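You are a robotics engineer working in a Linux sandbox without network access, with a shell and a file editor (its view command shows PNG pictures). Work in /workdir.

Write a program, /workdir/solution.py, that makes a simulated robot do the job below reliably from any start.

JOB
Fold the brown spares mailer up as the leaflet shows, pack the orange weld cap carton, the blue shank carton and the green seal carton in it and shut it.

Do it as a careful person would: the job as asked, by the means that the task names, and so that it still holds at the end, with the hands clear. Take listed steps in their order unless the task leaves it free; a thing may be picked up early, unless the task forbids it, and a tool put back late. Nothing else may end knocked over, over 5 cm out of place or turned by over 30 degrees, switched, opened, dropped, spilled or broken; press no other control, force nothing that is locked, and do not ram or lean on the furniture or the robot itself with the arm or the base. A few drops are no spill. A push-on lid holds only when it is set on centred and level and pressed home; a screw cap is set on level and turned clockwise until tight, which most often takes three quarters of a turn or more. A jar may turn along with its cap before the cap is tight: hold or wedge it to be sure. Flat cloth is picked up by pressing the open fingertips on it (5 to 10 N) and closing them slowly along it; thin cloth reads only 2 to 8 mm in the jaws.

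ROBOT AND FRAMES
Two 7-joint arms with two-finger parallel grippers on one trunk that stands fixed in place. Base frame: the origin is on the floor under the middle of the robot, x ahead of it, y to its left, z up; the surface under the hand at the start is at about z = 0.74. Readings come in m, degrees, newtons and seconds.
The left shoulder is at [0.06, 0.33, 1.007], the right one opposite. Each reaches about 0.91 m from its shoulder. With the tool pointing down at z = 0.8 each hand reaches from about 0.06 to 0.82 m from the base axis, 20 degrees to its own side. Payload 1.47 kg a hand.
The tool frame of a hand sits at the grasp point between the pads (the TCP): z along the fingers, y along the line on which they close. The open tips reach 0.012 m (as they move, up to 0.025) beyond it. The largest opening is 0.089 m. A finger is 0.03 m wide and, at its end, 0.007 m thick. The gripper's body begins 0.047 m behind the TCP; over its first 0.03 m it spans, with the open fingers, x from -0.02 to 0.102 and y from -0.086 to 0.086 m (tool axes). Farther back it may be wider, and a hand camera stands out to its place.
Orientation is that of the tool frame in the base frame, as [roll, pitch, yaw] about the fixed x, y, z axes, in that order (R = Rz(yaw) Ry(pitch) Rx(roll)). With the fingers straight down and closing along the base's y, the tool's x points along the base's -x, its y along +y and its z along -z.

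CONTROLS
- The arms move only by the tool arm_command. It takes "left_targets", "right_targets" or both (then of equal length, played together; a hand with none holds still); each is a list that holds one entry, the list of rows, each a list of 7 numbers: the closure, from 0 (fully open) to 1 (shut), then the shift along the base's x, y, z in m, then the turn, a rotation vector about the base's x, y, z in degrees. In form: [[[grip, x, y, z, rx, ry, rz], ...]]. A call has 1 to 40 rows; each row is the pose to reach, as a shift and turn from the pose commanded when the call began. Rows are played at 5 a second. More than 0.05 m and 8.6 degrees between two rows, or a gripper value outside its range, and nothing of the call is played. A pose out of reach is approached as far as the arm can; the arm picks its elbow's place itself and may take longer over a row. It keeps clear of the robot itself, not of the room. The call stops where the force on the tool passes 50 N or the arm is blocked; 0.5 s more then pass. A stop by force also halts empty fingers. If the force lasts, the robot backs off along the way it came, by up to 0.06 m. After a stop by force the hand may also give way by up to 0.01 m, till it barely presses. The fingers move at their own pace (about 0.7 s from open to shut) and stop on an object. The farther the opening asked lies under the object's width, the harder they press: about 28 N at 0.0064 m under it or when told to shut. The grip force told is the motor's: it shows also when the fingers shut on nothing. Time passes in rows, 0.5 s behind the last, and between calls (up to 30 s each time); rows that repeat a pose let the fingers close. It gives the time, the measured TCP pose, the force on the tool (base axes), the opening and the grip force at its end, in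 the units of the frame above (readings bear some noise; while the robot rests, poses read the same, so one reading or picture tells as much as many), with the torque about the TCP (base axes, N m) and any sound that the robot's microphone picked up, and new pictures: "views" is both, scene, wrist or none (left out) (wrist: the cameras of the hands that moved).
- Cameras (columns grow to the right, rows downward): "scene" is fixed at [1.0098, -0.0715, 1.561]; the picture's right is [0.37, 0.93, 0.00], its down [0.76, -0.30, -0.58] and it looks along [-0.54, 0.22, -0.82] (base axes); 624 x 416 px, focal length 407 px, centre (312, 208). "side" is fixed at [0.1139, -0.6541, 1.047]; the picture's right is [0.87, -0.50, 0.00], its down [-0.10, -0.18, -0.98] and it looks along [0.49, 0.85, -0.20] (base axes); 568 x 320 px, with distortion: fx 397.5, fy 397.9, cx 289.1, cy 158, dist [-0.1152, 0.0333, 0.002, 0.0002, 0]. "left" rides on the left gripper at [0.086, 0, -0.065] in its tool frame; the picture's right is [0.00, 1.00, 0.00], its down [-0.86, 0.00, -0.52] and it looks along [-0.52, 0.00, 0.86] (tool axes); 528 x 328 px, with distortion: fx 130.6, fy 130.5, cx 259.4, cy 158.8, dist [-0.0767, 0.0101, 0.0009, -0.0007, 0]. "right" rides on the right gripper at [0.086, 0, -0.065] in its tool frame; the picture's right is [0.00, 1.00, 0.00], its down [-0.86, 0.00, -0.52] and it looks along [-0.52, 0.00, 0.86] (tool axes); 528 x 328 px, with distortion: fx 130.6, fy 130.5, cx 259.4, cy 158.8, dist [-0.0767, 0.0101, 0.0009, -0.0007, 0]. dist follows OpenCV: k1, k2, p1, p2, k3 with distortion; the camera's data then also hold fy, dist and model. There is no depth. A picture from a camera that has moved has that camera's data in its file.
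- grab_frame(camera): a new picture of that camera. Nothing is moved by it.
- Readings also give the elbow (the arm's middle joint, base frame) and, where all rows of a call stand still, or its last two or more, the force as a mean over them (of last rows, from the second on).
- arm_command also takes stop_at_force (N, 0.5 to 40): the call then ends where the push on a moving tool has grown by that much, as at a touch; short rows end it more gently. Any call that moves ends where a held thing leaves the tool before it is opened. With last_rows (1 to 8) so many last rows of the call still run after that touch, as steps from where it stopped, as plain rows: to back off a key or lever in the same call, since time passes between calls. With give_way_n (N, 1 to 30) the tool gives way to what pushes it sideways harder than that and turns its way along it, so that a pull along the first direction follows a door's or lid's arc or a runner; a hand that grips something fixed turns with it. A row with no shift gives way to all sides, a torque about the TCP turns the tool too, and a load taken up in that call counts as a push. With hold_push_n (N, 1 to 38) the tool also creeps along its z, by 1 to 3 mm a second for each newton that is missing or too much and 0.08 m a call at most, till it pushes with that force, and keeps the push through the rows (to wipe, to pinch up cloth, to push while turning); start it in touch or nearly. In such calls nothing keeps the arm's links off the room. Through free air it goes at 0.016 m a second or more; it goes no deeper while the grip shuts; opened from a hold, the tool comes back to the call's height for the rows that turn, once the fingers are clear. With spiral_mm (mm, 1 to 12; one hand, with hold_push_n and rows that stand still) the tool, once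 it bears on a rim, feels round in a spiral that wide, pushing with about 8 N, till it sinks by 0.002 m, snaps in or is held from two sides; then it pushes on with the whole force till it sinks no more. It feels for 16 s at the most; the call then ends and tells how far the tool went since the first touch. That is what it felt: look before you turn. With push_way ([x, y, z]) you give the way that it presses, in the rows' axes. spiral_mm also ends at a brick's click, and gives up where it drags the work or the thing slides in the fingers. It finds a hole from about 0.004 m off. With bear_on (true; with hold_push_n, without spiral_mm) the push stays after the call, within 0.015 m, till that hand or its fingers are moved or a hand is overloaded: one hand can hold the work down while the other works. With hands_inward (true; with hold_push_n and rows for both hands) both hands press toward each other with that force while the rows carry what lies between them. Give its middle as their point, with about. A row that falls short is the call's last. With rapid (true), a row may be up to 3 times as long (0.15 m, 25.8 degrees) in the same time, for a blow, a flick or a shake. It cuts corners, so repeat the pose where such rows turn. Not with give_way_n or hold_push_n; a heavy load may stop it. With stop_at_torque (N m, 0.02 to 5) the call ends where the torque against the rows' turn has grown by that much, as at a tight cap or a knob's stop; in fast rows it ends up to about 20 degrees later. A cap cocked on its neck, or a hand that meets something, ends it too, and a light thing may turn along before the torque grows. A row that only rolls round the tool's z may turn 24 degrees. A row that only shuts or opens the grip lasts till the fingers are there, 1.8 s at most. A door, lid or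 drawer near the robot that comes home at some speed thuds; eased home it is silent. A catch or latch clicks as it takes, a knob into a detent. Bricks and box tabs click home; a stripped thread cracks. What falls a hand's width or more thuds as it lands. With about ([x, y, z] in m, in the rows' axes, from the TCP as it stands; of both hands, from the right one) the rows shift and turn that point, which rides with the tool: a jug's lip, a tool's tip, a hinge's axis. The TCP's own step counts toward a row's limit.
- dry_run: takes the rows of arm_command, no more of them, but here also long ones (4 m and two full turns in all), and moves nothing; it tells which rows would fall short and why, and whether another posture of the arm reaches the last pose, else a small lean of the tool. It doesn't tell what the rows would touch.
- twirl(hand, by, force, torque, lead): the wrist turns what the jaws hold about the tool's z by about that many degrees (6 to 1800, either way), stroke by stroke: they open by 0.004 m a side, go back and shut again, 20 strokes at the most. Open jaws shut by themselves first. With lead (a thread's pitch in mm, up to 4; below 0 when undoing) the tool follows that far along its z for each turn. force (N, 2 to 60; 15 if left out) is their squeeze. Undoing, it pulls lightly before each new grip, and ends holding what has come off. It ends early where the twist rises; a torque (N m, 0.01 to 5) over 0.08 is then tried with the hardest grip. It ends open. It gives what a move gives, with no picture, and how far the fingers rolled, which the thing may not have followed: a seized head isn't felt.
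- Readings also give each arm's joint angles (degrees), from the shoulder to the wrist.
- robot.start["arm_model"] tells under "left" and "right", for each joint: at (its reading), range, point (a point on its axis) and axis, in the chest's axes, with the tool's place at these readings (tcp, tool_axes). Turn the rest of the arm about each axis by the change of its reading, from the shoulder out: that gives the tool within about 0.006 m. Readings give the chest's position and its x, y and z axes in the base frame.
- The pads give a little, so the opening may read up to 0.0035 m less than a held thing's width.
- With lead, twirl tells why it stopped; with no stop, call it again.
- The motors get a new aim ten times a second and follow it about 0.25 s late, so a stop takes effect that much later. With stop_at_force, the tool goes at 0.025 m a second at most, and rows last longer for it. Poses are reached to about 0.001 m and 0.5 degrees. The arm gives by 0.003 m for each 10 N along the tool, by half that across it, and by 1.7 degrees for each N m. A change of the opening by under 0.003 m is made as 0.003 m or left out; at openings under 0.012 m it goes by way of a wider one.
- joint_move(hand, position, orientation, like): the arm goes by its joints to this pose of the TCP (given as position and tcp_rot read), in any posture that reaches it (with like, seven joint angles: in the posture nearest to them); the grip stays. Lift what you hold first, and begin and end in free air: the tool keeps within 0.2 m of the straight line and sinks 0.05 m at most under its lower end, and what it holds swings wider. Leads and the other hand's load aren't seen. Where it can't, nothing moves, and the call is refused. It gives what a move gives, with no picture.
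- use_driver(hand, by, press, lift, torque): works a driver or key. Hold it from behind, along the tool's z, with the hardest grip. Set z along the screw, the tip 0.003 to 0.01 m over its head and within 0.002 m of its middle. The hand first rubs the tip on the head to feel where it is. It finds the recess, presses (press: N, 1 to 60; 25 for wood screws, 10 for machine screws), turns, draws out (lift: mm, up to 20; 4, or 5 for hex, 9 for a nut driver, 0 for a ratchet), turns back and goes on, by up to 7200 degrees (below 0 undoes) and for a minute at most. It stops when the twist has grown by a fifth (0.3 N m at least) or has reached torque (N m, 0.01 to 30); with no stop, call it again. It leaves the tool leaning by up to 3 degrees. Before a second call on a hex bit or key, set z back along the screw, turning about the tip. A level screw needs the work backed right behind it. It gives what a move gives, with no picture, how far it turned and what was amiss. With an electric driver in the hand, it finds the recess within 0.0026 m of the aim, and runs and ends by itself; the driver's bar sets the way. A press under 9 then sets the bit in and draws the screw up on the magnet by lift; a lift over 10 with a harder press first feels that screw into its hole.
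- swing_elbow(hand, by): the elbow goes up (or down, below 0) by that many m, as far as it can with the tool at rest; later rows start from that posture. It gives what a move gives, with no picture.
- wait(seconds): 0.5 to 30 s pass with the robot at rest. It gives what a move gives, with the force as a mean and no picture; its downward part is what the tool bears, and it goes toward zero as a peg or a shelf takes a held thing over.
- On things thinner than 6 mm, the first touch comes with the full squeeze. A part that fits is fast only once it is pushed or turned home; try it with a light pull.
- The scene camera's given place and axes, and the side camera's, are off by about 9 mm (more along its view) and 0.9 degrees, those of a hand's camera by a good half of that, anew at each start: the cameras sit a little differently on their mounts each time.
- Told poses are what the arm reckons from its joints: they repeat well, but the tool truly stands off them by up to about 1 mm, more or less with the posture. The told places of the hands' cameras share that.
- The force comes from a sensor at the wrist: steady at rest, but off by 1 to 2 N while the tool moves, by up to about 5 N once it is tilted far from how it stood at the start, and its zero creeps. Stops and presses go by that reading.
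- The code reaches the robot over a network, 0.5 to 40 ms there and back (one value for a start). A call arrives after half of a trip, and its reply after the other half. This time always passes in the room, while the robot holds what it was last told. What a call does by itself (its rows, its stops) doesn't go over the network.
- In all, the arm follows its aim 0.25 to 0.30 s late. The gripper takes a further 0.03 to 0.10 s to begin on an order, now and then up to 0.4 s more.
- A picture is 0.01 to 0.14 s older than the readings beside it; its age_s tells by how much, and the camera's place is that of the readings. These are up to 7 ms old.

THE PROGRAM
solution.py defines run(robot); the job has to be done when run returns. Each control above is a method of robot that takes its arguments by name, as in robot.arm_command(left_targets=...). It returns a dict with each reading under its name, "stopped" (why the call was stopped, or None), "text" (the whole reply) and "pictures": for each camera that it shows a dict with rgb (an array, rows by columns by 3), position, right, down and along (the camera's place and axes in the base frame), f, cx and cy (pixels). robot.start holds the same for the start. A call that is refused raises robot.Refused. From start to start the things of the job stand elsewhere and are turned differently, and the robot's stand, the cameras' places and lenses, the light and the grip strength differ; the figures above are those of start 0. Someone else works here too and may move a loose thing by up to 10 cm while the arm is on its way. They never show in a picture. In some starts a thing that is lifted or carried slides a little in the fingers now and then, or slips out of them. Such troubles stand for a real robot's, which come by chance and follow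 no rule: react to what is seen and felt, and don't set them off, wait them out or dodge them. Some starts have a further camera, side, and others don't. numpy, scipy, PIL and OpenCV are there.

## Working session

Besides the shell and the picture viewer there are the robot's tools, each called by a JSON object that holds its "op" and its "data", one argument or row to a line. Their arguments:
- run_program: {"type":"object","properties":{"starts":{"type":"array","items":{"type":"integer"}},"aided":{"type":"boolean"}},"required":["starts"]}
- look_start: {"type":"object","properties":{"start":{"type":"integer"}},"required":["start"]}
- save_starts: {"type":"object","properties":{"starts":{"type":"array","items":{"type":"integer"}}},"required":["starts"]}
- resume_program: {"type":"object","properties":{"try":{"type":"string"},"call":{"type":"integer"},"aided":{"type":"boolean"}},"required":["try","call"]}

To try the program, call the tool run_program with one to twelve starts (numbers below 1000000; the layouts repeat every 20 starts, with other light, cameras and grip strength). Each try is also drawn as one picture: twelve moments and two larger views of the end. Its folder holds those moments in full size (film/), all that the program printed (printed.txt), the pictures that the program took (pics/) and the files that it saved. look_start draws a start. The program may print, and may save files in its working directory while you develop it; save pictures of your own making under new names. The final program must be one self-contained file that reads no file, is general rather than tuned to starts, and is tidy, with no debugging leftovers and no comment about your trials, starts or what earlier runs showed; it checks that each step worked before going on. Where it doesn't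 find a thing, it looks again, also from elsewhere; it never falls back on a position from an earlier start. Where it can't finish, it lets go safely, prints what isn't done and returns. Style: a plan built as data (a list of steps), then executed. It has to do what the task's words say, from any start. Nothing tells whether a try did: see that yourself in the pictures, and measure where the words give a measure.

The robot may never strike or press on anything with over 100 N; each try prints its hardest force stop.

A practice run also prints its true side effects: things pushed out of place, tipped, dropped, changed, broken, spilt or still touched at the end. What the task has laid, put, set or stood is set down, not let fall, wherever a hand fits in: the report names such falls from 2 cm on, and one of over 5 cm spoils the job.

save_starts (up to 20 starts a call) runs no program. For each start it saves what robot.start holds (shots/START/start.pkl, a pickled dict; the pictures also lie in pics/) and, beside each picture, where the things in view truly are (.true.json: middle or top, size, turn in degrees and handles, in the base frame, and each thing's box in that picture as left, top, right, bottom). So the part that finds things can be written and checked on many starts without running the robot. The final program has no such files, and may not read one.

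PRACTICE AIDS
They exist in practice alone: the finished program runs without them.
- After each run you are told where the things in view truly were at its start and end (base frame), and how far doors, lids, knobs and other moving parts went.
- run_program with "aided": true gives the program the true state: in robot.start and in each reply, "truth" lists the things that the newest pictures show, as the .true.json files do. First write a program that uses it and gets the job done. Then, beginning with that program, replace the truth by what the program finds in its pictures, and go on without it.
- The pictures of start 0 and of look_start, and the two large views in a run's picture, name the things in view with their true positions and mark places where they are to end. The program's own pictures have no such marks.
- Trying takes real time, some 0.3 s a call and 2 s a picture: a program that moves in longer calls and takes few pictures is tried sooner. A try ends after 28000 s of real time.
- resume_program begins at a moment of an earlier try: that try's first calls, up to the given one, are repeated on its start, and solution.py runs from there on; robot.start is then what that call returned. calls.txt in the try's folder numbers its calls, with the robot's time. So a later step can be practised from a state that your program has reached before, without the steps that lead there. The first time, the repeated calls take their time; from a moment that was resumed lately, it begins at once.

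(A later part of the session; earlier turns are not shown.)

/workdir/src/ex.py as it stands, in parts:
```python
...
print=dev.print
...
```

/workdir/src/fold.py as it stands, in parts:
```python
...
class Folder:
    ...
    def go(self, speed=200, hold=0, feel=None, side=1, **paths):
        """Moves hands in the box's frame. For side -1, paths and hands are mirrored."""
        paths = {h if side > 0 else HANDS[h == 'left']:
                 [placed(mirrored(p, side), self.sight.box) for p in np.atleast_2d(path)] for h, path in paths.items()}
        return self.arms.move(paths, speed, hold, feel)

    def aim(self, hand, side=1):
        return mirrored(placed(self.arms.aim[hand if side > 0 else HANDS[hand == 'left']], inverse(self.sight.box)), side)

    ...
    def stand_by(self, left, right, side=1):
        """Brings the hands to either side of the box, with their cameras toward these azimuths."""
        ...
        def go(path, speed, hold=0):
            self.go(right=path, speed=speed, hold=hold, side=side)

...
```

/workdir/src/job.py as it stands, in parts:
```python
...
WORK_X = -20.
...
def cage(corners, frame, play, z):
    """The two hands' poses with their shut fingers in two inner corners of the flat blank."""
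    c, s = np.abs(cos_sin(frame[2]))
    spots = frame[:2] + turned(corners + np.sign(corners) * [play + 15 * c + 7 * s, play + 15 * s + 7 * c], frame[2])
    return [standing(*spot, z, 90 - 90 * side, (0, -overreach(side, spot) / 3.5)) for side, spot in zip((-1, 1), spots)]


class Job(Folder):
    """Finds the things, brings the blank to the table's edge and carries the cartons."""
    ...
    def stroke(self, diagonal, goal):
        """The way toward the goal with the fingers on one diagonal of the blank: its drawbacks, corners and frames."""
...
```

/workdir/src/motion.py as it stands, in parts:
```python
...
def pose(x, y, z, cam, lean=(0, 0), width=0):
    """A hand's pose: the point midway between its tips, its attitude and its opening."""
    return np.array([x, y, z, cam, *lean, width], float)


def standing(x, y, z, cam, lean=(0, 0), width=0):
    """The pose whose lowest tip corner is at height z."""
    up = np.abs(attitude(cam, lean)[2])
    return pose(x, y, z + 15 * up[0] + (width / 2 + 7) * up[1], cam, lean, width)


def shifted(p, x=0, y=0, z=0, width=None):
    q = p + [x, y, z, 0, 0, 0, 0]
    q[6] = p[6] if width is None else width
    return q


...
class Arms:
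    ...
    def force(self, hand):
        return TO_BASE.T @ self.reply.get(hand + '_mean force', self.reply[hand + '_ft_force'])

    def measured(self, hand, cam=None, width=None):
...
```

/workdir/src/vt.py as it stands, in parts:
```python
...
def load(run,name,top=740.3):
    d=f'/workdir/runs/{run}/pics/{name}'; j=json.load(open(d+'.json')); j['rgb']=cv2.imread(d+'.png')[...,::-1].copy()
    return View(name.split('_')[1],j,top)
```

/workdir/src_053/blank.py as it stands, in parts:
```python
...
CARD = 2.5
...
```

```bash
cd /workdir; cat src/sight.py src/dev.py; cat D L
```

```text
from blank import *

from scipy.optimize import least_squares

MOUNT_SPREAD = np.array([4, 4, 6, .5, .5, .5])
CARTONS = {'blue': (105, 28, 26), 'green': (48, 38, 20), 'orange': (56, 38, 26)}
LOOSE = ['front', 'back', 'lid', 'tuck'] + [(name, side) for name in ('wing', 'front ear', 'back ear') for side in (1, -1)]
CORNERS = np.array([(x, y, z) for x in (-.5, .5) for y in (-.5, .5) for z in (0, 1)])
BODY_SLOPE = .66
AROUND = cos_sin(np.arange(0, 360, 10))


class View:
    """A hand camera's picture, white-balanced on the table, with the camera's place in the table's frame."""

    def __init__(self, hand, picture, top):
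        self.hand = hand
        self.place = TO_BASE.T @ picture['position'] * 1000 - [0, 0, top]
        self.axes = TO_BASE.T @ np.array([picture[k] for k in ('right', 'down', 'along')]).T
        self.focal = np.array([picture['f'], picture.get('fy', picture['f'])])
        self.centre = np.array([picture['cx'], picture['cy']])
        self.distortion = np.array(picture.get('dist', np.zeros(5)), float)
        rgb = picture['rgb'].astype(np.float32) + 3
        upper = rgb[:len(rgb) * 2 // 3].reshape(-1, 3)
        pale = upper[(upper.min(1) > .72 * upper.max(1)) & (upper.max(1) > 90)]
        self.rgb = rgb / (np.median(pale, 0) if len(pale) else np.float32(180))
        red, green, blue = cv2.split(cv2.GaussianBlur(self.rgb, (3, 3), .6))
        level = (red + green + blue) / 3 + .15
        rosy, sunny = (red - green) / level, (green - blue) / level
        self.dark = self.rgb.max(2) < .3
        self.dark[int(self.centre[1] + BODY_SLOPE * self.focal[1]):] = True
        self.brown = (rosy + sunny > .17) & (sunny > .7 * rosy) & (sunny < 2.2 * rosy)
        warm = rosy - .8 * sunny
        warmer_than_card = (warm > .07 + (np.median(warm[self.brown]) if self.brown.sum() > 1500 else .02)) & (rosy + sunny > .3)
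        self.colours = {'orange': (rosy > .07) & (sunny > -.02) & ((rosy - 1.2 * sunny > .055) | warmer_than_card),
                        'green': (rosy < -.07) & (sunny > -.02), 'blue': (sunny < -.17) & (rosy < 0)}
        self.evidence = np.where(self.dark, 0, np.where(self.brown, 1, -1)).astype(np.float32)
        self.card = self.rgb[..., 0] - self.rgb[..., 2]

    def patches(self, colour):
        """The pixels of each patch of this colour."""
        mask = cv2.filter2D(np.uint8(self.colours[colour]), -1, np.ones((3, 3))) * self.colours[colour] > 2
        count, labels, stats, _ = cv2.connectedComponentsWithStats(cv2.dilate(np.uint8(mask), np.ones((5, 5))))
        return [np.argwhere((labels == i) & mask)[:, ::-1] for i in range(1, count) if 90 < stats[i, 4] < 20000]

    def ground(self, pixel, mount, z):
        """Where a pixel's ray meets the height z, and the size of a pixel there."""
        place, axes = self.frame(mount)
        flat = cv2.undistortPoints(np.array([[(pixel - self.centre) / self.focal]]), np.eye(3), self.distortion)
        ray = axes @ [*flat[0, 0], 1]
        depth = (z - place[2]) / min(ray[2], -.01)
        return (place + depth * ray)[:2], depth / self.focal[0]

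    def frame(self, mount):
        return self.place + self.axes @ mount[:3], self.axes @ cv2.Rodrigues(np.radians(mount[3:]))[0]

    def project(self, points, mount):
        place, axes = self.frame(mount)
        local = (points - place) @ axes
        x, y = np.moveaxis(np.clip(local[..., :2] / np.maximum(local[..., 2:], 1), -4, 4), -1, 0)
        k1, k2, p1, p2, k3 = self.distortion
        r = x * x + y * y
        radial = 1 + r * (k1 + r * (k2 + r * k3))
        return np.stack([x * radial + 2 * p1 * x * y + p2 * (r + 2 * x * x),
                         y * radial + 2 * p2 * x * y + p1 * (r + 2 * y * y)], -1) * self.focal + self.centre


def sample(image, pixels):
    """The image at a grid of pixel places; 0 outside it."""
    return cv2.remap(image.astype(np.float32), pixels.astype(np.float32), None, cv2.INTER_LINEAR)


def rim(outline, step):
    corners = np.array(outline, float)
    return np.vstack([np.linspace(a, b, int(np.ceil(np.hypot(*b - a) / step)), endpoint=False)
                      for a, b in zip(corners, np.roll(corners, -1, 0))])


RIMS = {name: rim(panel[3], 5) for name, panel in PANELS.items()}
RIM_ENDS = np.cumsum([len(r) for r in RIMS.values()])


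def card_rims(box, angles):
    """The rims of all panels in the table's frame, and the panels' normals there."""
    places = panel_places(angles)
    yaw = cv2.Rodrigues(np.radians([0., 0., box[2]]))[0]
    points = [np.c_[r, np.full(len(r), HINGE_Z)] @ places[n][0].T + places[n][1] for n, r in RIMS.items()]
    normals = [np.tile(places[n][0][:, 2], (len(r), 1)) for n, r in RIMS.items()]
    return np.vstack(points) @ yaw.T + [box[0], box[1], 0], np.vstack(normals) @ yaw.T


def silhouette(view, faces, zoom):
    mask = np.zeros(np.multiply(view.dark.shape, zoom), np.uint8)
    for pixels in faces:
        for outline in np.split(np.int32(((pixels + .5) * zoom - .5) * 16), RIM_ENDS[:-1]):
            cv2.fillPoly(mask, [outline], 1, shift=4)
    return mask


def outline_matches(view, mount, box, angles, reach):
    """For rim points on the card's silhouette: their index, face, outward normal and the edge seen near them."""
    points, normals = card_rims(box, angles)
    faces = [view.project(points + face * CARD / 2 * normals, mount) for face in (-1, 1)]
    mask = silhouette(view, faces, 4)
    along = np.vstack([np.roll(p, -1, 0) - np.roll(p, 1, 0) for p in np.split(faces[0], RIM_ENDS[:-1])])
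    out = along[:, ::-1] * [1, -1] / (np.hypot(*along.T)[:, None] + 1e-9)
    index, out = np.tile(np.arange(len(points)), 2), np.vstack([out, -out])
    face = np.where(np.sum((faces[1] - faces[0])[index] * out, 1) > 0, 1, -1)
    pixels = np.where(face[:, None] > 0, faces[1][index], faces[0][index])
    beyond = pixels[:, None] + out[:, None] * np.array([.6, 2, 4])[:, None]
    keep = (sample(mask, (beyond + .5) * 4 - .5).max(1) < .5) & (np.abs(pixels / view.dark.shape[::-1] - .5).max(1) < .48)
    if not keep.any():
        return index[keep], face[keep], out[keep], pixels[keep], 0
    index, face, out, pixels = index[keep], face[keep], out[keep], pixels[keep]
    offsets = np.arange(-reach - 2, reach + 2.1, .5)
    lines = pixels[:, None] + out[:, None] * offsets[:, None]
    card, evidence = sample(view.card, lines), sample(view.evidence, lines)
    drop = (card[:, :-8] - card[:, 8:]) * (evidence[:, :-8] > .5) * (evidence[:, 8:] < -.5)
    best = np.argmax(drop * (1 - .3 * np.abs(offsets[4:-4]) / reach), 1)
    step = np.take_along_axis(card, best[:, None] + np.arange(9), 1)
    share = (step - step[:, -1:]) / np.maximum(step[:, :1] - step[:, -1:], 1e-3)
    seen = pixels + out * (offsets[best] + (np.clip(share, 0, 1).sum(1) - .5) / 2)[:, None]
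    good = drop[np.arange(len(best)), best] > .08
    return index[good], face[good], out[good], seen[good], int(np.sum(evidence[:, len(offsets) // 2] != 0))


class Sight:
    """What is known of the mailer (its frame and its creases' angles) and of the cameras' mounts."""

    def __init__(self):
        self.mounts = {hand: np.zeros(6) for hand in HANDS}
        self.box = np.array([0., 500, 0])
        self.angles = {}

    def overlap(self, views, box, angles):
        """How much more brown than other colours the card would cover in this state."""
        points = card_rims(box, angles)[0]
        return sum(np.sum(v.evidence * silhouette(v, [v.project(points, self.mounts[v.hand])], 1)) for v in views)

    def search(self, views, reach, turn):
        """Tries frames round the last known one and keeps that in which the card covers the most brown."""
        points = card_rims(np.zeros(3), self.angles)[0]
        points = np.vstack([(.85 * p + .15 * p.mean(0))[::7] for p in np.split(points, RIM_ENDS[:-1])])
        for step, yaw_step in ((20, 9), (5, 3)):
            shifts = np.arange(-reach, reach + 1, step)
            spots = np.stack(np.meshgrid(shifts, shifts, 0), -1).reshape(-1, 1, 3) + [*self.box[:2], 0]
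            frames = []
            for yaw in self.box[2] + np.arange(-turn, turn + 1, yaw_step):
                places = spots + np.c_[turned(points[:, :2], yaw), points[:, 2]]
                score = sum(sample(v.evidence, v.project(places, self.mounts[v.hand])).sum(1) for v in views)
                frames.append(np.array([*spots[np.argmax(score), 0, :2], wrap(yaw)]))
            self.box = max(frames, key=lambda frame: self.overlap(views, frame, self.angles))
            reach, turn = step, yaw_step

    def scan(self, views, crease, reach):
        """Tries other angles of a crease; of those that look alike, keeps the nearest to the expected one."""
        expected = self.angles.get(crease, 0)
        angles = np.unique(np.clip(expected + np.arange(-reach, reach + 1., 4), -40, 130))
        scores = np.array([self.overlap(views, self.box, {**self.angles, crease: a}) for a in angles])
        self.angles[crease] = angles[np.argmax(scores - np.abs(angles - expected))]

    def measure(self, views, before, expected):
        """Finds the frame and the creases' angles, of which some may have changed. Returns the share that fits."""
        guesses = [{**before, **{c: before.get(c, 0) + part * (a - before.get(c, 0)) for c, a in expected.items()}}
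                   for part in (1, .5, 0)]
        loose = LOOSE if guesses[0] else []
        for reach, turn in ((0, 0), (120, 36)):
            self.angles = guesses[0]
            self.search(views, reach, turn)
            for _ in range(2):
                self.angles = dict(max(guesses, key=lambda g: self.overlap(views, self.box, g) + 30 * (g is guesses[0])))
                for crease in [*expected, *loose]:
                    self.scan(views, crease, 132 if crease in expected else 32)
                share = self.fit(views, loose)
            if share > .7:
                break
        return share

    def on_table(self, view, image, spots):
        return sample(image, view.project(np.dstack([spots, np.zeros(spots.shape[:2])]), self.mounts[view.hand]))

    def table_edge(self, views, outward, depths, across):
        """How far in the direction outward the pale table top ends."""
        spots = depths[:, None, None] * np.array(outward) + across[:, None] * np.abs(outward[::-1])
        drop = np.zeros(len(depths))
        for view in views:
            pale = self.on_table(view, np.where(view.brown, np.nan, view.rgb.min(2)), spots)
            step = pale[:-8] - pale[8:]
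            drop[4:-4] += np.nansum(np.clip(step, 0, .6) * (pale[8:] > 0) * (pale[8:] < .5), 1)
        peak = np.clip(drop - .6 * drop.max(), 0, None) * (np.abs(depths - depths[np.argmax(drop)]) < 8)
        return float(peak @ depths / peak.sum()) if drop.max() > 5 else None

    def find_carton(self, views, name, bounds):
        """The carton of this colour whose outline fits best: its frame, and its length, width and height as it lies."""
        def misses(x, size, view, reaches):
            corners = np.c_[turned(CORNERS[:, :2] * size[:2], x[2]) + x[:2], CORNERS[:, 2] * size[2] + 1]
            return (view.project(corners, self.mounts[view.hand]) @ AROUND).max(0) - reaches

        length, width, height = CARTONS[name]
        found = []
        for view in views:
            for pixels in view.patches(name):
                middle, scale = view.ground(pixels.mean(0), self.mounts[view.hand], height / 2)
                if not (np.all(middle > bounds[0]) and np.all(middle < bounds[1])
                        and .5 * width < np.ptp(pixels, axis=0).max() * scale < 2 * length):
                    continue
                reaches = (pixels @ AROUND).max(0) + .3
                for doubt, size in ((0, (length, width, height)), (.5, (length, height, width)), (.5, (width, height, length))):
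                    for yaw in (0, 60, 120):
                        fit = least_squares(misses, [*middle, yaw], args=(np.array(size), view, reaches), max_nfev=20)
                        found.append((np.sqrt(np.mean(fit.fun ** 2) + .3) * scale + doubt, fit.x, np.array(size)))
        return min(found, key=lambda f: f[0]) if found else None

    def fit(self, views, creases=(), calibrate=False, reaches=(8, 5, 3, 2, 2)):
        """Fits the frame, these creases and, if asked, the mounts to the card's edges. Returns the share that fits."""
        def unpack(x):
            mounts = dict(zip(HANDS, x[-12:].reshape(2, 6))) if calibrate else self.mounts
            return x[:3], {**self.angles, **dict(zip(creases, x[3:]))}, mounts

        def misses(x):
            box, angles, mounts = unpack(x)
            points, normals = card_rims(box, angles)
            return np.concatenate([
                np.sum(out * (v.project(points[i] + face[:, None] * CARD / 2 * normals[i], mounts[v.hand]) - seen), 1)
                for v, (i, face, out, seen, _) in zip(views, matches)])

        x = np.array([*self.box, *[self.angles.get(c, 0.) for c in creases]], float)
        prior, spread = x.copy(), np.array([100, 100, 30, *[3] * len(creases)], float)
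        if calibrate:
            x = np.r_[x, self.mounts['left'], self.mounts['right']]
            prior, spread = np.r_[prior, np.zeros(12)], np.r_[spread, MOUNT_SPREAD, MOUNT_SPREAD]
        for reach in reaches:
            box, angles, mounts = unpack(x)
            matches = [outline_matches(v, mounts[v.hand], box, angles, reach) for v in views]
            miss = misses(x)
            slopes = np.array([(misses(x + step) - miss) / .1 for step in np.eye(len(x)) * .1]).T
            change = np.zeros(len(x))
            for _ in range(6):
                weighted = slopes.T / (1 + ((miss + slopes @ change) / (reach / 4)) ** 2)
                change = -np.linalg.solve(weighted @ slopes + np.diag(spread ** -2), weighted @ miss + (x - prior) / spread ** 2)
            x = x + change
        self.box, self.angles, self.mounts = unpack(x)
        self.miss, self.matches = misses(x), matches
        return np.sum(np.abs(misses(x)) < 1) / max(60, sum(m[-1] for m in matches))
import sys,os,glob,pickle,builtins,traceback
import numpy as np
from motion import *
import job,fold
np.set_printoptions(precision=1,suppress=True,linewidth=200)
_f=open('log.txt','a')
def print(*a): builtins.print(*a,file=_f,flush=True)
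job.print=lambda t: print('  T:',t.split(': ',1)[-1][:70])
NM={'blue':'blue shank carton','green':'green seal carton','orange':'orange weld cap carton'}
def key(n):
    w=n.split(); sd={'left':-1,'right':1}.get(w[0])
    if not sd: return w[0]
    return {'wall top':'top','inner wall':'inner','outer wall':'outer','lid wing':'wing'}.get(' '.join(w[1:]),' '.join(w[1:])),sd
def ab(k): return k if isinstance(k,str) else 'lr'[k[1]>0]+''.join(x[0] for x in k[0].split())
def tb(m): return np.array([-m['centre'][1]*1000,m['centre'][0]*1000,wrap(m['yaw']+90)])
class Rb:
    upto=0
    def __init__(s,rb,n): s.rb=rb; s.n=n; s.start=rb.start; s.Refused=rb.Refused; s.truth={}; s.take(rb.start)
    def take(s,r):
        for t in r.get('truth') or []: s.truth[t['name'].replace('brown spares mailer ','')]=t
    def __getattr__(s,k):
        def f(**kw):
            s.n+=1
            if s.n<=s.upto: return {**s.start,'stopped':None,'text':''}
            r=getattr(s.rb,k)(**kw)
            if k=='grab_frame': s.take(r)
            if r.get('heard'): print('  heard',s.n,r['heard'])
            for l in r['text'].split('\n'):
                if 'short' in l: print('  !',s.n,l[:200])
            if r.get('stopped') and not ('held thing' in r['stopped'] and 'pack' not in s.what and 'crease' not in s.what) and not 'stop_at_force' in kw: print('  stop',s.n,r['stopped'][:60],*[TO_BASE.T@r[h+'_ft_force'] for h in HANDS])
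            return r
        return f
class Dev(job.Job):
    loud=()
    def views(s,hands=HANDS):
        s.robot.truth={}; return super().views(hands)
    def tang(s): return {key(n):t['now'] for n,t in s.robot.truth.items() if 'now' in t}
    def looked(s,views,q):
        m=s.robot.truth.get('brown spares mailer'); T=s.tang(); S=s.sight; A=S.angles
        want=job.PLAN[s.k].creases or {}
        ks=[k for k in job.PANELS if k!='base' and (k in want and k[0] not in ('top',) or abs(T.get(k,A.get(k,0))-A.get(k,0))>7 and not (k[0] in('outer','top','inner','front ear','back ear') and s.k>7) or k in('front','back') and s.k in(7,9))]
        o=' '.join(f"{ab(k)}={A.get(k,0):.0f}"+(f"/{T[k]:.0f}" if k in T else '') for k in ks)
        e=np.r_[(S.box-tb(m))[:2],wrap(S.box[2]-tb(m)[2])] if m else np.zeros(3)
        print(f'[{s.robot.n}] q={q:.2f}',np.int32(np.round(S.box)),f"err{e}" if np.abs(e).max()>1.6 else '',o, *[f'{h[0]}q3={s.arms.reply[h+"_joint angles"][2]:.0f}' for h in HANDS if abs(s.arms.reply[h+"_joint angles"][2])>45])
        pickle.dump((views,s.sight,s.robot.truth),open(f'look{s.robot.n}.pkl','wb')) if s.keep else None
    def spotted(s,name):
        t=s.robot.truth.get(NM[name]); f,size=s.cartons[name]
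        e=np.r_[(f-tb(t))[:2],wrap(f[2]-tb(t)[2],180)] if t else np.zeros(3)
        if s.k==1 or np.abs(e).max()>3 or tuple(size)!=job.CARTONS[name]: print(f'[{s.robot.n}]',name,np.int32(np.round(f)),size if tuple(size)!=job.CARTONS[name] else '',f"err{e}" if np.abs(e).max()>3 else '')
    def note(s,lab,cams=None):
        if s.robot.n<s.robot.upto or not (s.loud is True or lab in s.loud or s.step in s.loud): return
        A=s.arms; o=''
        if s.aided:
            s.views(cams or (('right',) if s.side>0 else ('left',))); m=s.robot.truth.get('brown spares mailer')
            if m: o=f"d{tb(m)-s.sight.box} t{m['tilt']} "
            o+=' '.join(f'{ab(k)}={v:.0f}' for k,v in s.tang().items() if abs(v)>1.5 and not (k[0] in('outer','top','inner') and s.k>9) and not (k[0].endswith('ear') and s.k>7 and abs(v-90)<2))
        print(f'[{s.robot.n}]',lab,o,'|',*[f"{h[0]} e{A.measured(h,width=A.aim[h][6])[:3]-A.aim[h][:3]} F{A.force(h)}"+(f" w{A.width(h):.1f}/{A.reply[h+'_grip_force']:.0f}" if A.width(h)>.5 else '')+(f" q3={A.reply[h+'_joint angles'][2]:.0f}" if abs(A.reply[h+'_joint angles'][2])>45 else '') for h in HANDS])
def main(robot,resume=None,stop=99,only=None,cls=None,upto=0,**kw):
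    rb=Rb(robot,0); j=(cls or Dev)(rb); k0=0; hist={}; j.keep=False
    if resume:
        hist=pickle.load(open(glob.glob(f'/workdir/runs/{resume[0]:03d}_*/hist.pkl' if isinstance(resume[0],int) else f'/workdir/runs/{resume[0]}/hist.pkl')[0],'rb')); k0=resume[1]
        rb.n,a,d=hist[k0]; j.__dict__.update(d); j.arms.__dict__.update(a)
    rb.upto=upto; ts=Arms.take_stock
    if upto: Arms.take_stock=lambda a: ts(a) if rb.n>upto else None
    j.__dict__.update(kw); j.aided=bool(rb.truth) or bool(resume)
    for k in list(only or range(k0,len(job.PLAN)))+[99]:
        hist[k]=pickle.loads(pickle.dumps((rb.n,{a:b for a,b in j.arms.__dict__.items() if a in('aim','top')},{a:b for a,b in j.__dict__.items() if a not in('robot','arms','loud','keep')})))
        pickle.dump(hist,open('hist.pkl','wb'))
        if k>=stop or k==99: print(f'== stop {k} @{rb.n}'); break
        st=job.PLAN[k]; rb.what=st.what; j.k=k; j.step=(st.args[0] if st.action is job.Job.at_edge else st.action).__name__; j.side=st.args[0] if st.args and st.args[0] in (1,-1) else 1
        print(f'=={k} {j.step[:10]} @{rb.n}')
        try: ok=j.carry_out(st)
        except SystemExit: return
        except Exception: print(traceback.format_exc(-2)[-500:]); return
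        if k==0: print(' top',round(j.arms.top,1))
        if k==1: print(' edge',round(j.edge,1),round(j.right_end)); j.looked([],0); [j.spotted(n) for n in j.cartons]
        if not ok: print('FAILED',st.what); return
#!/bin/bash
# D "args of dev.main"
printf "import sys; sys.path.insert(0,'/workdir/src')\nimport dev\ndef run(robot): dev.main(robot,$1)\n" > /workdir/solution.py
#!/bin/bash
# L [count] [grep -v pattern]
for d in $(ls -d /workdir/runs/* | tail -${1:-1}); do echo; echo "#### $(basename $d)"; sed 's/  */ /g; s/\[ /[/g; s/ \]/]/g; s/ $//' $d/log.txt | grep -Ev "${2:-XXXX}" | awk '{ if ($0 ~ /^==/ || length($0)>70) printf "\n%s", $0; else printf " %s", $0 }'; done; echo
```

```bash
cd /workdir; ls runs | tail -8; ./L 6; cat solution.py; nproc; free -g | head -2; df -h /workdir | tail -1
```

```text
065_start19
066_start19
067_start8
068_start1
068_start13
068_start3
068_start7
068_start8

#### 067_start8

==0 survey @0  top 740.6
==1 calibrate @11  edge 185.9 429 [23] q=0.00 [-31 339 -16] [23] blue [254 332 62] [23] green [-382 405 64] [23] orange [-400 259 150]
==2 place_blan @23
[150. 260. 100. 180. 0. 0. 0.] False [150.1 259.1 99.6 179.9 -0. -0. 0.] [-0.2 0. 0.4] []
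[150. 150. 60. 180. 0. 0. 0.] False [150.4 149.7 59.3 179.8 -0. -0.2 0.] [0.2 -0.3 0.] []
 ! 30 right hand out of reach, approached as far as the arm can: row 2 (row 2: the arm would meet the robot's body; short by 0.004 m and 0.0 degrees)
[150. 140. -30. 180. 0. 0. 0.] a pose is out of reach [149.6 143.2 3.6 180.1 -0. 0.2 0.] [-0.2 0. 0.2] ["right hand out of reach, approached as far as the arm can: row 2 (row 2: the arm would meet the robot's body; short by 0.004 m and 0.0 degrees)"]
[150. 140. 60. 180. 0. 0. 0.] False [150.7 139.7 60.7 180.2 0.3 0.1 0.] [-0.2 -0.1 0.2] []
[150. 176. 30. 180. 0. 0. 0.] False [150.6 176.4 29.5 180.1 -0.1 0.3 0.] [0. -0.1 0.2] []
 ! 33 right hand out of reach, approached as far as the arm can: row 1 (row 1: the arm would meet the robot's body; short by 0.004 m and 0.0 degrees)
[150. 176. -9. 180. 0. 0. 0.] a pose is out of reach [150.6 176.1 -5.5 180.1 -0. 0.2 0.] [0. 0. 0.2] ["right hand out of reach, approached as far as the arm can: row 1 (row 1: the arm would meet the robot's body; short by 0.004 m and 0.0 degrees)"]
 ! 34 right hand out of reach, approached as far as the arm can: row 3 (row 3: the arm would meet the robot's body; short by 0.004 m and 0.0 degrees)
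[150. 150. -9. 180. 0. 0. 0.] a pose is out of reach [150.6 176.1 -5.3 180.1 0.1 0.2 0.] [-0.1 0. 0.3] ["right hand out of reach, approached as far as the arm can: row 3 (row 3: the arm would meet the robot's body; short by 0.004 m and 0.0 degrees)"]
[150. 200. -9. 180. 0. 0. 0.] True [150.8 178.7 -6.3 180.1 0.1 0.2 0.] [0. -0.8 0.4] ["stopped in row 5 (right hand): the force on the tool changed by as much as was asked; the commanded pose now lies on the row's line, as far along as the tool got"]
[150. 176. -9. 180. 0. 0. 0.] False [150.3 178. -7.3 179.6 -0.1 -0.3 0.] [-0.2 -0.2 0.2] []
[150. 176. 40. 180. 0. 0. 0.] False [149.8 177.1 41.6 179.6 0.1 -0.3 0.] [0.1 -0.2 0.] []
#### 068_start1

==0 survey @0  top 740.4
==1 calibrate @11  edge 386.8 377 [23] q=0.00 [-64 683 147] [23] blue [119 488 119] [23] green [-330 586 37] [23] orange [-293 723 19]
==2 crease_bac @23 [26] q=0.94 [-64 683 147] back=0/-0 [44] q=0.94 [-64 683 147] back=0/-0 [62] q=0.94 [-64 683 147] back=0/-0 [67] orange [-285 720 33] err[7. -2.6 15.8] [81] orange [-291 723 18] err[149.2 143. -72.5] [84] q=0.96 [-64 683 147] back=0/-0  T: the orange carton is not where it was
 ! 100 right hand out of reach, approached as far as the arm can: row 12 (row 12: the arm is stretched; short by 0.011 m and 0.0 degrees) Traceback (most recent call last):  File "/workdir/src/fold.py", line 45, in go  return self.arms.move(paths, speed, hold, feel)  ~~~~~~~~~~~~~~^^^^^^^^^^^^^^^^^^^^^^^^^^  File "/workdir/src/motion.py", line 156, in move  raise Trouble(stopped or 'a pose is out of reach') motion.Trouble: a pose is out of reach 
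#### 068_start13

==0 survey @0  top 740.3
==1 calibrate @11  edge 286.3 379 [23] q=0.00 [-122 488 159] [23] blue [78 365 50] [23] green [-434 417 92] [23] orange [-365 361 73]
==2 crease_bac @23 [26] q=0.85 [-122 488 159] back=0/-0
 stop 35 stopped in row 2 (right hand): the held thing left the tool; [0. -0.1 0.] [-0.1 0.1 0.]  T: the blue carton is not in the hand
 ! 39 left hand out of reach, approached as far as the arm can: row 6 (row 6: the arm would meet the other arm; short by 0.011 m and 0.0 degrees) Traceback (most recent call last):  File "/workdir/src/fold.py", line 45, in go  return self.arms.move(paths, speed, hold, feel)  ~~~~~~~~~~~~~~^^^^^^^^^^^^^^^^^^^^^^^^^^  File "/workdir/src/motion.py", line 156, in move  raise Trouble(stopped or 'a pose is out of reach') motion.Trouble: a pose is out of reach 
#### 068_start3

==0 survey @0  top 740.4
==1 calibrate @11  edge 236.4 478 [23] q=0.00 [154 473 176] [23] blue [323 345 38] [23] green [-98 348 1] [23] orange [-343 333 65]
==2 crease_bac @23 [26] q=0.83 [153 473 176] back=0 [44] q=0.85 [153 473 176] back=0 [62] q=0.85 [153 473 176] back=0 [71] q=0.90 [21 406 94] back=0/-0 [80] q=0.86 [-23 325 1] back=0 [88] q=0.84 [-24 322 0] back=0
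[94] hooked d[0.3 -0.1 0.1] t0 | l e[2.2 2.7 10.4] F[-1.6 -3.4 22.3] w89.1/1 r e[-0. -0.4 -0.4] F[0.1 0.1 0.] w29.7/0
[96] lifted d[0.3 1.9 0.1] t14 back=14 front=4 | l e[2.3 2.9 10.5] F[-1.6 -3. 22.1] w89.1/1 r e[0.5 -0.7 -0.] F[0.1 -1.5 -1.1] w30.5/1 [105] q=0.81 [-25 321 0] back=36
==3 stand_fron @105 [108] q=0.75 [-25 321 0] front=4
[114] hooked d[0.5 -0.2 0.4] t0 back=36 | l e[2.7 2.2 10.3] F[-3.2 -1.5 22.1] w89.1/1 r e[0.4 -0.1 0.1] F[0. -0.1 0.2] w30.0/0
[116] raised d[1.5 1.8 0.4] t0 front=97 back=36 | l e[2.9 3. 10.4] F[-2.2 -0.2 20.6] w89.1/1 r e[-0.4 -1.7 0.4] F[0.5 -4.6 -0.7] w30.8/2 [126] q=0.89 [-25 321 0] front=87
==4 stand_back @126 [138] q=0.84 [-25 321 0] back=84
==5 square_up @138 [147] q=0.93 [-25 400 0]
==6 fold_ears @147 [163] q=0.91 [-26 402 0] rfe=96/86 rbe=85/82
==7 fold_ears @163
[179] q=0.96 [-26 402 0] front=81 back=81 rfe=95/86 lfe=88/85 lbe=84/82
==8 roll_side @179
[194] pinch d[-0.9 0.5 -0.1] t2 li=109 lt=71 lo=90 | l e[-0.9 -0.5 -0.7] F[0.6 -0.3 -4.] w9.7/16 r e[-0.3 0.6 1.7] F[-0.6 0.4 4.4] w3.2/23  heard 196 click, click
[197] stroked d[0.1 0.5 -0.1] t0 li=100 lo=90 lt=81 | l e[0.2 -0.1 7.9] F[-5. -6.8 18.8] w9.7/15 r e[0.6 0.4 1.3] F[-0.3 0.8 3.3] w3.2/23
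[203] top d[1.1 -0.5 0.9] t0 lt=92 li=89 lo=90 | l e[1.5 -0.2 11.8] F[-3.9 -7.9 24.2] r e[0.9 0.1 1.] F[-0.3 1.5 3.] w3.2/23 [211] q=0.96 [-27 400 0] lo=94/89 li=87/88
==9 roll_side @211
[226] pinch d[1.6 1.6 -0.4] t2 lt=91 li=89 lo=90 ri=109 ro=90 rt=72 | l e[1.3 1.7 5.9] F[-2. -1.4 10.9] w9.7/26 r e[1.6 -0.1 -1.4] F[2.5 0.6 -3.4] w9.7/16  heard 229 click, click
[230] stroked d[0.6 2.6 -0.4] t0 lt=91 ri=100 li=89 lo=90 ro=90 rt=80 | l e[0.3 1.9 5.5] F[-2.5 -0.4 11.1] w9.7/26 r e[0.8 1.6 9.9] F[10.1 -5.1 20.3] w9.7/16
[236] top d[0.6 1.6 0.6] t0 lt=91 li=89 lo=90 rt=94 ri=87 ro=90 | l e[1.1 1.6 4.8] F[-1. -0.2 7.4] w9.7/26 r e[-1.7 -0.1 11.9] F[5. -8.5 24.4] [244] q=0.95 [-27 401 0] front=89 back=88 ro=94/89 ri=87/87
==10 pack @244 [261] q=0.92 [-26 401 0]
==11 pack @261 [275] green [9 436 -179] err[-0. 9.5 -0.1] [280] q=0.87 [-27 400 0]
==12 pack @280 [294] orange [-116 397 103] err[-56.4 -29. -77.1] [299] q=0.91 [-26 400 0]
==13 fold_tuck @299 [312] q=0.94 [-27 399 0] tuck=77/80
==14 fold_wing @312 [325] q=0.88 [-29 399 2] rw=90/86
==15 fold_wing @325 [338] q=0.89 [-28 400 0] lw=90/88
==16 shut @338 [354] q=0.97 [-29 402 0] lid=94
== stop 99 @354
#### 068_start7

==0 survey @0  top 740.5
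==1 calibrate @11  edge 237.2 430 [23] q=0.00 [90 420 74] [23] blue [371 303 140] [23] green [-342 299 101] [23] orange [-252 443 -47]
==2 crease_bac @23 [26] q=0.91 [90 421 74] back=0/-0 [46] q=0.91 [90 421 74] back=0/-0 [55] q=0.86 [-22 326 1] back=0 [63] q=0.85 [-23 323 0] back=0
[69] hooked d[-0.9 -0.2 0.2] t0 | l e[2.3 2.5 10.2] F[-2.3 -5.1 23.2] w89.2/1 r e[0.1 -0.5 0.1] F[-0.4 0. 0.3] w30.0/0
[71] lifted d[-0.9 0.8 0.2] t14 back=14 front=4 | l e[2.4 2.6 10.3] F[-2.1 -4.6 23.] w89.2/1 r e[0.1 -1.4 -0.5] F[-0.3 -1.9 -0.6] w30.4/1 [80] q=0.80 [-24 322 -1] back=36
==3 stand_fron @80 [83] q=0.81 [-24 322 -1] front=10
[89] hooked d[0.3 -0.5 0.6] t0 back=36 | l e[2.6 2.1 10.5] F[-4.2 -3.3 24.3] w89.2/1 r e[0.2 -0.4 0.4] F[-0.6 0.3 0.3] w30.4/0
[91] raised d[0.3 1.5 0.6] t0 front=97 back=36 | l e[3.4 3.3 10.5] F[-3.3 -2.3 24.4] w89.2/0 r e[0.3 -1.9 0.5] F[1.1 -4. 1.6] w30.8/1 [101] q=0.86 [-24 324 0] front=88
==4 stand_back @101 [113] q=0.84 [-24 323 0] back=84
==5 square_up @113 [122] q=0.88 [-24 401 0]
==6 fold_ears @122 [138] q=0.91 [-24 401 1] rfe=85/85 rbe=84/83
==7 fold_ears @138 [154] q=0.96 [-24 401 0] front=82 back=80 lfe=88/85 lbe=84/84
==8 roll_side @154
[169] pinch d[-0.1 0.8 -0.4] t2 li=111 lo=90 lt=69 ro=2 | l e[-0.4 0.4 -1.6] F[-1.9 0.3 -3.6] w9.6/17 r e[-0.7 1.2 4.4] F[1.3 -0.3 7.4] w3.2/25
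[174] stroked d[0.9 1.8 -0.4] t0 li=108 lo=90 lt=72 | l e[0.6 2.6 12.] F[-9.8 -5.9 24.8] w9.6/17 r e[-0.2 1.3 4.3] F[1.4 0.6 6.7] w3.2/25  heard 179 click, click
[180] top d[-0.1 1.8 -0.4] t0 lt=84 li=96 lo=91 | l e[1.6 0.1 12.5] F[-7. -8.8 28.5] r e[-0.4 0.8 3.6] F[0.5 1. 4.8] w3.2/25 [188] q=0.96 [-23 402 0] lo=94/90 li=87/96
==9 roll_side @188
[204] pinch d[2.1 1.5 -0.1] t2 lt=84 li=97 lo=90 ri=110 ro=90 rt=70 | l e[1.5 2.4 5.6] F[-2.7 -0.6 10.4] w9.6/28 r e[1.8 0.4 -1.4] F[1.9 0.9 -4.8] w9.6/18  heard 207 click, click
[208] stroked d[0.1 2.5 -0.1] t0 lt=84 li=97 lo=90 ri=101 ro=90 rt=80 | l e[0.2 2.7 5.1] F[-3.2 0.3 10.3] w9.6/28 r e[0.7 2.1 11.2] F[10.8 -6.9 22.4] w9.6/18
[214] top d[1.1 1.5 -0.1] t0 li=97 lo=90 lt=84 rt=94 ri=87 ro=90 | l e[1.1 2.1 4.6] F[-0.6 -0.6 8.4] w9.6/28 r e[-1.8 0.3 11.5] F[4. -6.8 22.5] [222] q=0.84 [-22 402 0] front=90 back=87 ro=90/89 ri=87/87
==10 pack @222 [240] q=0.89 [-22 402 0]
==11 pack @240 [254] green [15 436 176] err[2.2 10.5 -4.] [259] q=0.92 [-22 402 0]
==12 pack @259 [273] orange [-343 433 -91] err[-288. 8.1 88.9] [278] q=0.94 [-22 402 0]
==13 fold_tuck @278 [291] q=0.93 [-23 399 0] tuck=78/80
==14 fold_wing @291 [304] q=0.94 [-24 398 0] rw=82/87 [317] q=0.94 [-26 397 1] rw=90/89
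==15 fold_wing @317 [330] q=0.93 [-24 399 -1] lw=90/87
==16 shut @330 [346] q=0.99 [-24 400 -1] lid=90
== stop 99 @346
#### 068_start8

==0 survey @0  top 740.7
==1 calibrate @11  edge 186.2 429 [23] q=0.00 [-30 339 -16] [23] blue [254 331 63] [23] green [-380 404 62] [23] orange [-399 259 -29]
==2 crease_bac @23 [26] q=0.96 [-30 339 -16] back=0/-0 [44] q=0.96 [-31 339 -16] back=0/-0
 stop 47 stopped in row 4 (right hand): the force on the tool passed [0.1 0.4 0.5] [-0.1 -0.1 0.]
 T: stopped in row 4 (right hand): the force on the tool passed its limit [52] q=0.96 [-31 339 -16] back=-0 [55] q=0.96 [-31 339 -16] back=-1
 stop 58 stopped in row 6 (right hand): the force on the tool passed [0.5 -0.7 1.4] [-0.1 0. 0.3]
 T: stopped in row 6 (right hand): the force on the tool passed its limit [63] q=0.96 [-31 339 -16] back=-1 [66] q=0.97 [-31 339 -16] back=-0 [74] q=0.93 [-20 298 2] back=-0 [82] q=0.80 [-21 286 0] back=-0
[88] hooked d[-0.1 0.4 0.2] t0 | l e[2.2 3.2 10.1] F[1.1 -4. 23.1] w89.2/1 r e[0.8 -1.6 -0.] F[0.7 -4.6 0.8] w66.8/2
[90] lifted d[0.9 3.4 0.2] t14 back=14 front=4 | l e[2.3 4.1 9.9] F[1.4 -3.2 23.6] w89.2/2 r e[0.1 -0.2 0.2] F[-0.3 -1.1 -1.] w30.0/0 [99] q=0.76 [-21 291 1] back=36
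==3 stand_fron @99 [102] q=0.76 [-21 291 1] front=4 [110] q=0.75 [-22 286 0] front=6
[116] hooked d[-0.3 0.5 0.4] t0 back=35 | l e[3.1 3.6 10.] F[-3.2 -1. 22.5] w89.2/1 r e[0.1 -1.6 -0.1] F[0.2 -5.1 0.6] w67.3/2
[118] raised d[1.7 5.5 2.4] t0 front=92 back=35 | l e[3.1 5.8 9.9] F[-3.2 3.2 20.8] w89.5/2 r e[-1.1 -0.9 2.4] F[1.5 -4.2 4.6] w30.0/0 [128] q=0.88 [-20 291 2] front=84
==4 stand_back @128
 stop 132 stopped in row 3 (left hand): the force on the tool passed i [-3.4 -6. 33.] [-1. 0.1 0.6]
 T: stopped in row 3 (left hand): the force on the tool passed its limit a [138] q=0.85 [-20 292 2] back=34
 stop 142 stopped in row 2 (left hand): the force on the tool passed i [-2.2 -6.5 33.] [-1.3 1.7 1.1]
 T: stopped in row 2 (left hand): the force on the tool passed its limit a [147] q=0.83 [-20 292 2] back=34
 stop 150 stopped in row 7 (left hand): the force on the tool passed i [-1.5 -0.1 5.1] [-0.4 0.2 0.2]
 T: stopped in row 7 (left hand): the force on the tool passed its limit a [155] q=0.87 [-20 292 2] back=34 FAILED stand the back wall up
import sys; sys.path.insert(0,'/workdir/src')
import dev
def run(robot): dev.main(robot,keep=True,loud=('hooked','lifted','raised','pinch','stroked','top'))
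2
               total        used        free      shared  buff/cache   available
Mem:               3           0           3           0           0           3
/dev/vda        252G  4.2G   77G   6% /
```

View /workdir/start0/pics/000_scene.png

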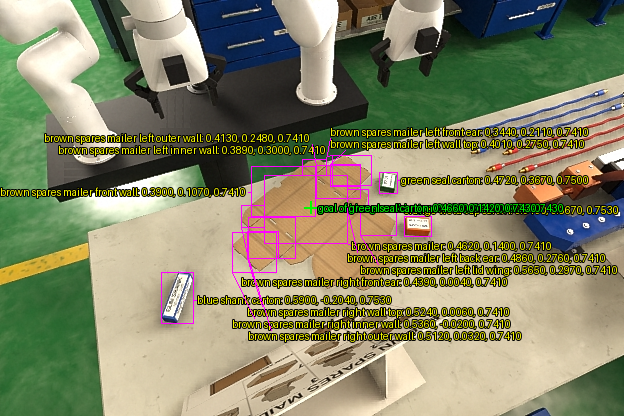

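```bash
cd /workdir; ls runs/068_start8 runs/068_start8/film; sed -n '44,50p;55,60p;127,156p' runs/068_start8/calls.txt | cut -c1-260; cat runs/068_start8/printed.txt | cut -c1-400
```

```text
runs/068_start8:
calls.txt
film
film.png
hist.pkl
log.txt
look102.pkl
look110.pkl
look128.pkl
look138.pkl
look147.pkl
look155.pkl
look23.pkl
look26.pkl
look44.pkl
look52.pkl
look55.pkl
look63.pkl
look66.pkl
look74.pkl
look82.pkl
look99.pkl
pics
printed.txt
solution.py

runs/068_start8/film:
00_0s.png
01_18s.png
02_42s.png
03_56s.png
04_73s.png
05_89s.png
06_111s.png
07_142s.png
08_177s.png
09_198s.png
10_240s.png
11_273s.png
44 72.7 s grab_frame
45 75.2 s arm_command
46 76.9 s arm_command
47 78.1 s arm_command
48 79.2 s arm_command
49 81.0 s arm_command
50 83.0 s arm_command
55 85.8 s grab_frame
56 88.5 s arm_command
57 90.3 s arm_command
58 92.3 s arm_command
59 93.5 s arm_command
60 95.2 s arm_command
127 229.6 s grab_frame
128 229.7 s grab_frame
129 233.3 s arm_command
130 234.5 s arm_command
131 236.5 s arm_command
132 237.7 s arm_command
133 239.2 s arm_command
134 240.2 s arm_command
135 241.5 s arm_command
136 243.3 s arm_command
137 243.3 s grab_frame
138 243.4 s grab_frame
139 247.0 s arm_command
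140 248.3 s arm_command
141 250.2 s arm_command
142 251.1 s arm_command
143 257.5 s arm_command
144 259.3 s arm_command
145 260.9 s arm_command
146 260.9 s grab_frame
147 261.0 s grab_frame
148 264.5 s arm_command
149 265.7 s arm_command
150 268.5 s arm_command
151 269.6 s arm_command
152 271.4 s arm_command
153 273.2 s arm_command
154 273.2 s grab_frame
155 273.3 s grab_frame
```

```bash
cd /workdir/src; cat ex.py; cat > /tmp/a.py <<'E'
import sys; sys.path.insert(0,'/workdir/src')
import pickle, numpy as np
np.set_printoptions(precision=1,suppress=True,linewidth=200)
from job import *
h=pickle.load(open('/workdir/runs/068_start8/hist.pkl','rb'))
j=Job.__new__(Job); j.__dict__.update(h[2][2])
print(j.sight.box,j.edge)
goal=np.array([WORK_X, j.edge + BASE_Y + WALL - 6, 0])
for d in (1,-1):
    s=j.stroke(d,goal+[0,8,0]); print(d,s[0],s[1]); print(np.array(cage(s[1],s[2][0],12,5))); print(np.array(s[2]))
E
python3 /tmp/a.py; cat fake.py | head -60
```

```text
from dev import *
from fold import *
from job import *
import dev
print=dev.print
class X(Dev):
    def carry_out(s,st):
        if s.k<2: return super().carry_out(st)
        A=s.arms
        def mv(p,**k):
            try: r=A.move({'right':[p]},**k)
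            except Trouble as e: r=str(e)
            print(p,r,A.measured('right'),A.force('right'),[l[:250] for l in A.reply['text'].split('\n') if 'right hand' in l][:2])
        s.either_side(0,400,130,300)
        mv(pose(150,260,100,180)); mv(pose(150,150,60,180)); s.views(['right'])
        mv(pose(150,140,-30,180),feel=4)
        mv(pose(150,140,60,180)); 
        for y in (176,):
            mv(pose(150,y,30,180)); mv(pose(150,y,-9,180),feel=4); mv(pose(150,150,-9,180),feel=4,speed=8); mv(pose(150,200,-9,180),feel=4,speed=8)
            mv(pose(150,y,-9,180)); mv(pose(150,y,40,180))
        raise SystemExit
[-30.5 339.1 -16.1] 186.22934566720642
1 (np.False_, np.False_, np.float64(0.0), np.False_, np.float64(16.142511552435877)) [[-140.5  -52. ]
 [ 140.5   52. ]]
[[-213.5  314.1    5.   180.     0.     0.     0. ]
 [ 152.6  364.     5.     0.     0.     0.     0. ]]
[[-30.5 339.1 -16.1]
 [-32.2 317.7 -16.1]
 [-29.2 317.  -12.1]
 [-26.2 316.4  -8.1]
 [-23.1 316.1  -4. ]
 [-20.  316.    0. ]
 [-20.  292.8   0. ]]
-1 (np.False_, np.False_, np.float64(0.0), np.False_, np.float64(-16.142511552435877)) [[-140.5   52. ]
 [ 140.5  -52. ]]
[[-171.8  457.9    5.   180.     0.     0.     0. ]
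 [ 110.9  220.2    5.     0.     0.     0.     0. ]]
[[-30.5 339.1 -16.1]
 [-32.2 317.7 -16.1]
 [-29.2 317.  -12.1]
 [-26.2 316.4  -8.1]
 [-23.1 316.1  -4. ]
 [-20.  316.    0. ]
 [-20.  292.8   0. ]]
"""offline reach check: python3 fake.py"""
import sys,pickle,numpy as np
from scipy.spatial.transform import Rotation as Ro
from lab import Arm,T
from motion import *
import job
st=pickle.load(open('/workdir/shots/11/start.pkl','rb'))
class Fake:
    class Refused(Exception): pass
    def __init__(s):
        s.A={h:Arm(st['arm_model'][h],np.array([0,0,1.007])) for h in HANDS}
        s.q={h:np.array(st[h+'_joint angles']) for h in HANDS}
        s.M={h:T(np.array(st[h+'_position'])*1000,Ro.from_euler('xyz',st[h+'_tcp_rot'],degrees=True).as_matrix()) for h in HANDS}
        s.w={h:88.8 for h in HANDS}; s.start=s.rep(); s.n=0; s.reset()
    def reset(s): s.stat={h:[] for h in HANDS}; s.bad=[]
    def rep(s):
        r={'stopped':None,'text':''}
        for h in HANDS:
            r[h+'_position']=s.M[h][:3,3]/1000; r[h+'_tcp_rot']=Ro.from_matrix(s.M[h][:3,:3]).as_euler('xyz',degrees=True); r[h+'_grip_width']=s.w[h]/1000; r[h+'_ft_force']=np.zeros(3); r[h+'_grip_force']=0; r[h+'_joint angles']=s.q[h]
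        return r
    def joint_move(s,hand,position,orientation,like):
        s.M[hand]=T(np.array(position)*1000,Ro.from_euler('xyz',orientation,degrees=True).as_matrix())
        s.q[hand],ok=s.A[hand].ik(s.M[hand],like)
        if not ok: s.bad.append((hand,'jm'))
        return s.rep()
    def arm_command(s,**k):
        s.n+=1
        for h in HANDS:
            if h+'_targets' not in k: continue
            C=s.M[h]; rows=k[h+'_targets'][0]; prev=C
            for i,r in enumerate(rows):
                M=T(C[:3,3]+np.array(r[1:4])*1000,Ro.from_rotvec(r[4:],degrees=True).as_matrix()@C[:3,:3])
                if np.linalg.norm(M[:3,3]-prev[:3,3])>50 or np.degrees(Ro.from_matrix(M[:3,:3]@prev[:3,:3].T).magnitude())>8.6: s.bad.append((h,'long row',s.n))
                prev=M; s.M[h]=M; s.w[h]=(1-r[0])*88.8
                if i%2 and i<len(rows)-1: continue
                q0=s.q[h]; q,ok=s.A[h].ik(M,q0)
                if not ok or np.abs(q-q0).max()>100: s.bad.append((h,s.n,i,np.round(q).astype(int).tolist(),np.round(M[:3,3]).tolist()))
                s.q[h]=q; s.stat[h].append(q)
        return s.rep()
class J(job.Job):
    def note(s,*a,**k): pass
    def spotted(s,*a): pass
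    def views(s,hands=HANDS): return []
    def spot(s,*a): return True
    def carry(s,name,hand,path): s.arms.move({hand:path})
    def look(s,*a): s.beside_box()
    def put(s,name,hand,place):
        super().put(name,hand,place); s.cartons[name]=(np.array([*place[:2],90.]),s.cartons[name][1]); s.log.append(f'{name}>{np.int32(place[:2])}')
    def slide(s,corner,frames):
        super().slide(corner,frames); s.log.append(f'{frames[0][2]:.0f}slide L{max(abs(p[5]) for f in frames for p in job.cage(corner,f,1.2,0)):.0f}>{frames[-1][2]:.0f} ymax{max(card_rims(f,{})[0][:,1].max() for f in frames[1:])-s.edge:.0f}')
    log=[]
from sight import *
EDGES={0:337,6:337,9:337,10:337,19:337,1:387,5:387,16:387,17:387,2:237,3:237,7:237,12:237,15:237,4:287,11:287,13:287,14:287,18:287,8:187}
def place(n):
    import vt
    T=vt.truth(n); st=pickle.load(open(f'/workdir/shots/{n}/start.pkl','rb'))
    f=Fake(); j=J(f); j.edge=EDGES[n]; j.sight.box=vt.tbox(T['brown spares mailer']); j.log=[]
    j.right_end=Sight().table_edge([View(h,st['pictures'][h],740) for h in HANDS],(1,0),np.arange(250.,700),j.edge+np.arange(10.,350,5)) or 500
    for h,sd in zip(HANDS,(-1,1)): j.arms.swing(h,mirrored(pose(270,400,260,0),sd))
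    for k,nm in (('blue','blue shank carton'),('green','green seal carton'),('orange','orange weld cap carton')):
```

View /workdir/runs/068_start8/film/10_240s.png

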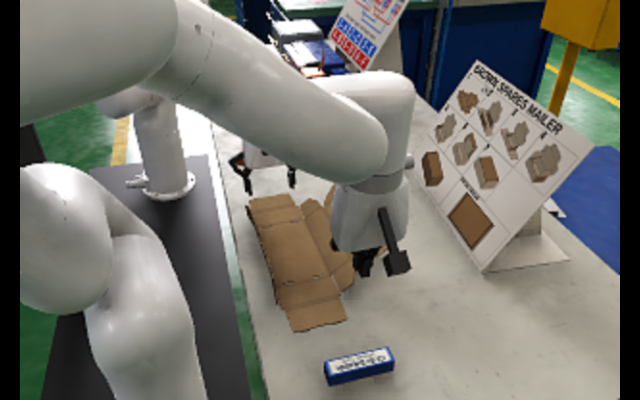

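```bash
cd /workdir; cat > src/ex.py <<'E'
from dev import *
from fold import *
from job import *
import dev
print=dev.print
class X(Dev):
    def carry_out(s,st):
        A=s.arms
        def show(t,h='left'): print(t,A.measured(h,width=A.aim[h][6])[:6]-A.aim[h][:6],A.force(h),np.array(A.reply[h+'_joint angles']),np.array(A.reply[h+'_elbow'])*1000)
        s.stand_by(180,0); show('sb')
        p=standing(-172, 0, CARD, 180, (-20, 0), 80)
        for z in (60,25,10):
            s.go(left=shifted(p,z=z)); show(z)
        for i in range(3):
            s.go(left=shifted(p,z=10),hold=2); show('still')
        for i in range(3):
            s.go(right=pose(200-40*i,100,150,0)); show('other')
        s.go(left=shifted(p,z=4)); show(4)
        for z in (0,-3,-6,-9):
            try: s.go(left=shifted(p,z=z),speed=20,hold=1); show(z)
            except Trouble as e: print(e); show(z); break
        for i in range(3):
            try: s.go(right=pose(200-40*i,100,150,0)); show('other')
            except Trouble as e: print(e); show(z); break
        print({k:v['range'] for k,v in enumerate(s.robot.rb.start['arm_model']['left']['joints'])} if 'arm_model' in s.robot.rb.start else '')
        raise SystemExit
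E
./X "resume=('068_start8',4)"; python3 -c "
import pickle
s=pickle.load(open('shots/8/start.pkl','rb'))
m=s['arm_model']['left']; print(m.keys()); print([ (j['range']) for j in m['joints']] if 'joints' in m else m)"
```

```text
dict_keys(['at', 'range', 'point', 'axis', 'slides', 'tcp', 'tool_axes'])
{'at': [62.62, -30.71, -56.73, 123.85, -26.14, 75.73, -163.11], 'range': [[-175.0, 175.0], [-116.0, 118.0], [-175.0, 175.0], [-3.0, 181.0], [-175.0, 175.0], [-95.0, 178.0], [-175.0, 175.0]], 'point': [[0.06, 0.33, 0.0], [0.06, 0.33, 0.0], [-0.0088, 0.4629, 0.2519], [0.0415, 0.4611, 0.2666], [0.3855, 0.3925, 0.2497], [0.3855, 0.3925, 0.2497], [0.4583, 0.3705, 0.1528]], 'axis': [[0.0, 0.0, -1.0], [0.888, 0.4599, 0.0], [0.2349, -0.4535, -0.8597], [0.1566, 0.8906, -0.427], [-0.9276, 0.2811, 0.2462], [0.29, 0.957, 0.0], [-0.0003, 0.0001, 1.0]], 'slides': [False, False, False, False, False, False, False], 'tcp': [0.4583, 0.3705, 0.003], 'tool_axes': [[-1.0, -0.0005, -0.0003], [-0.0005, 1.0, -0.0001], [0.0003, -0.0001, -1.0]]}
```

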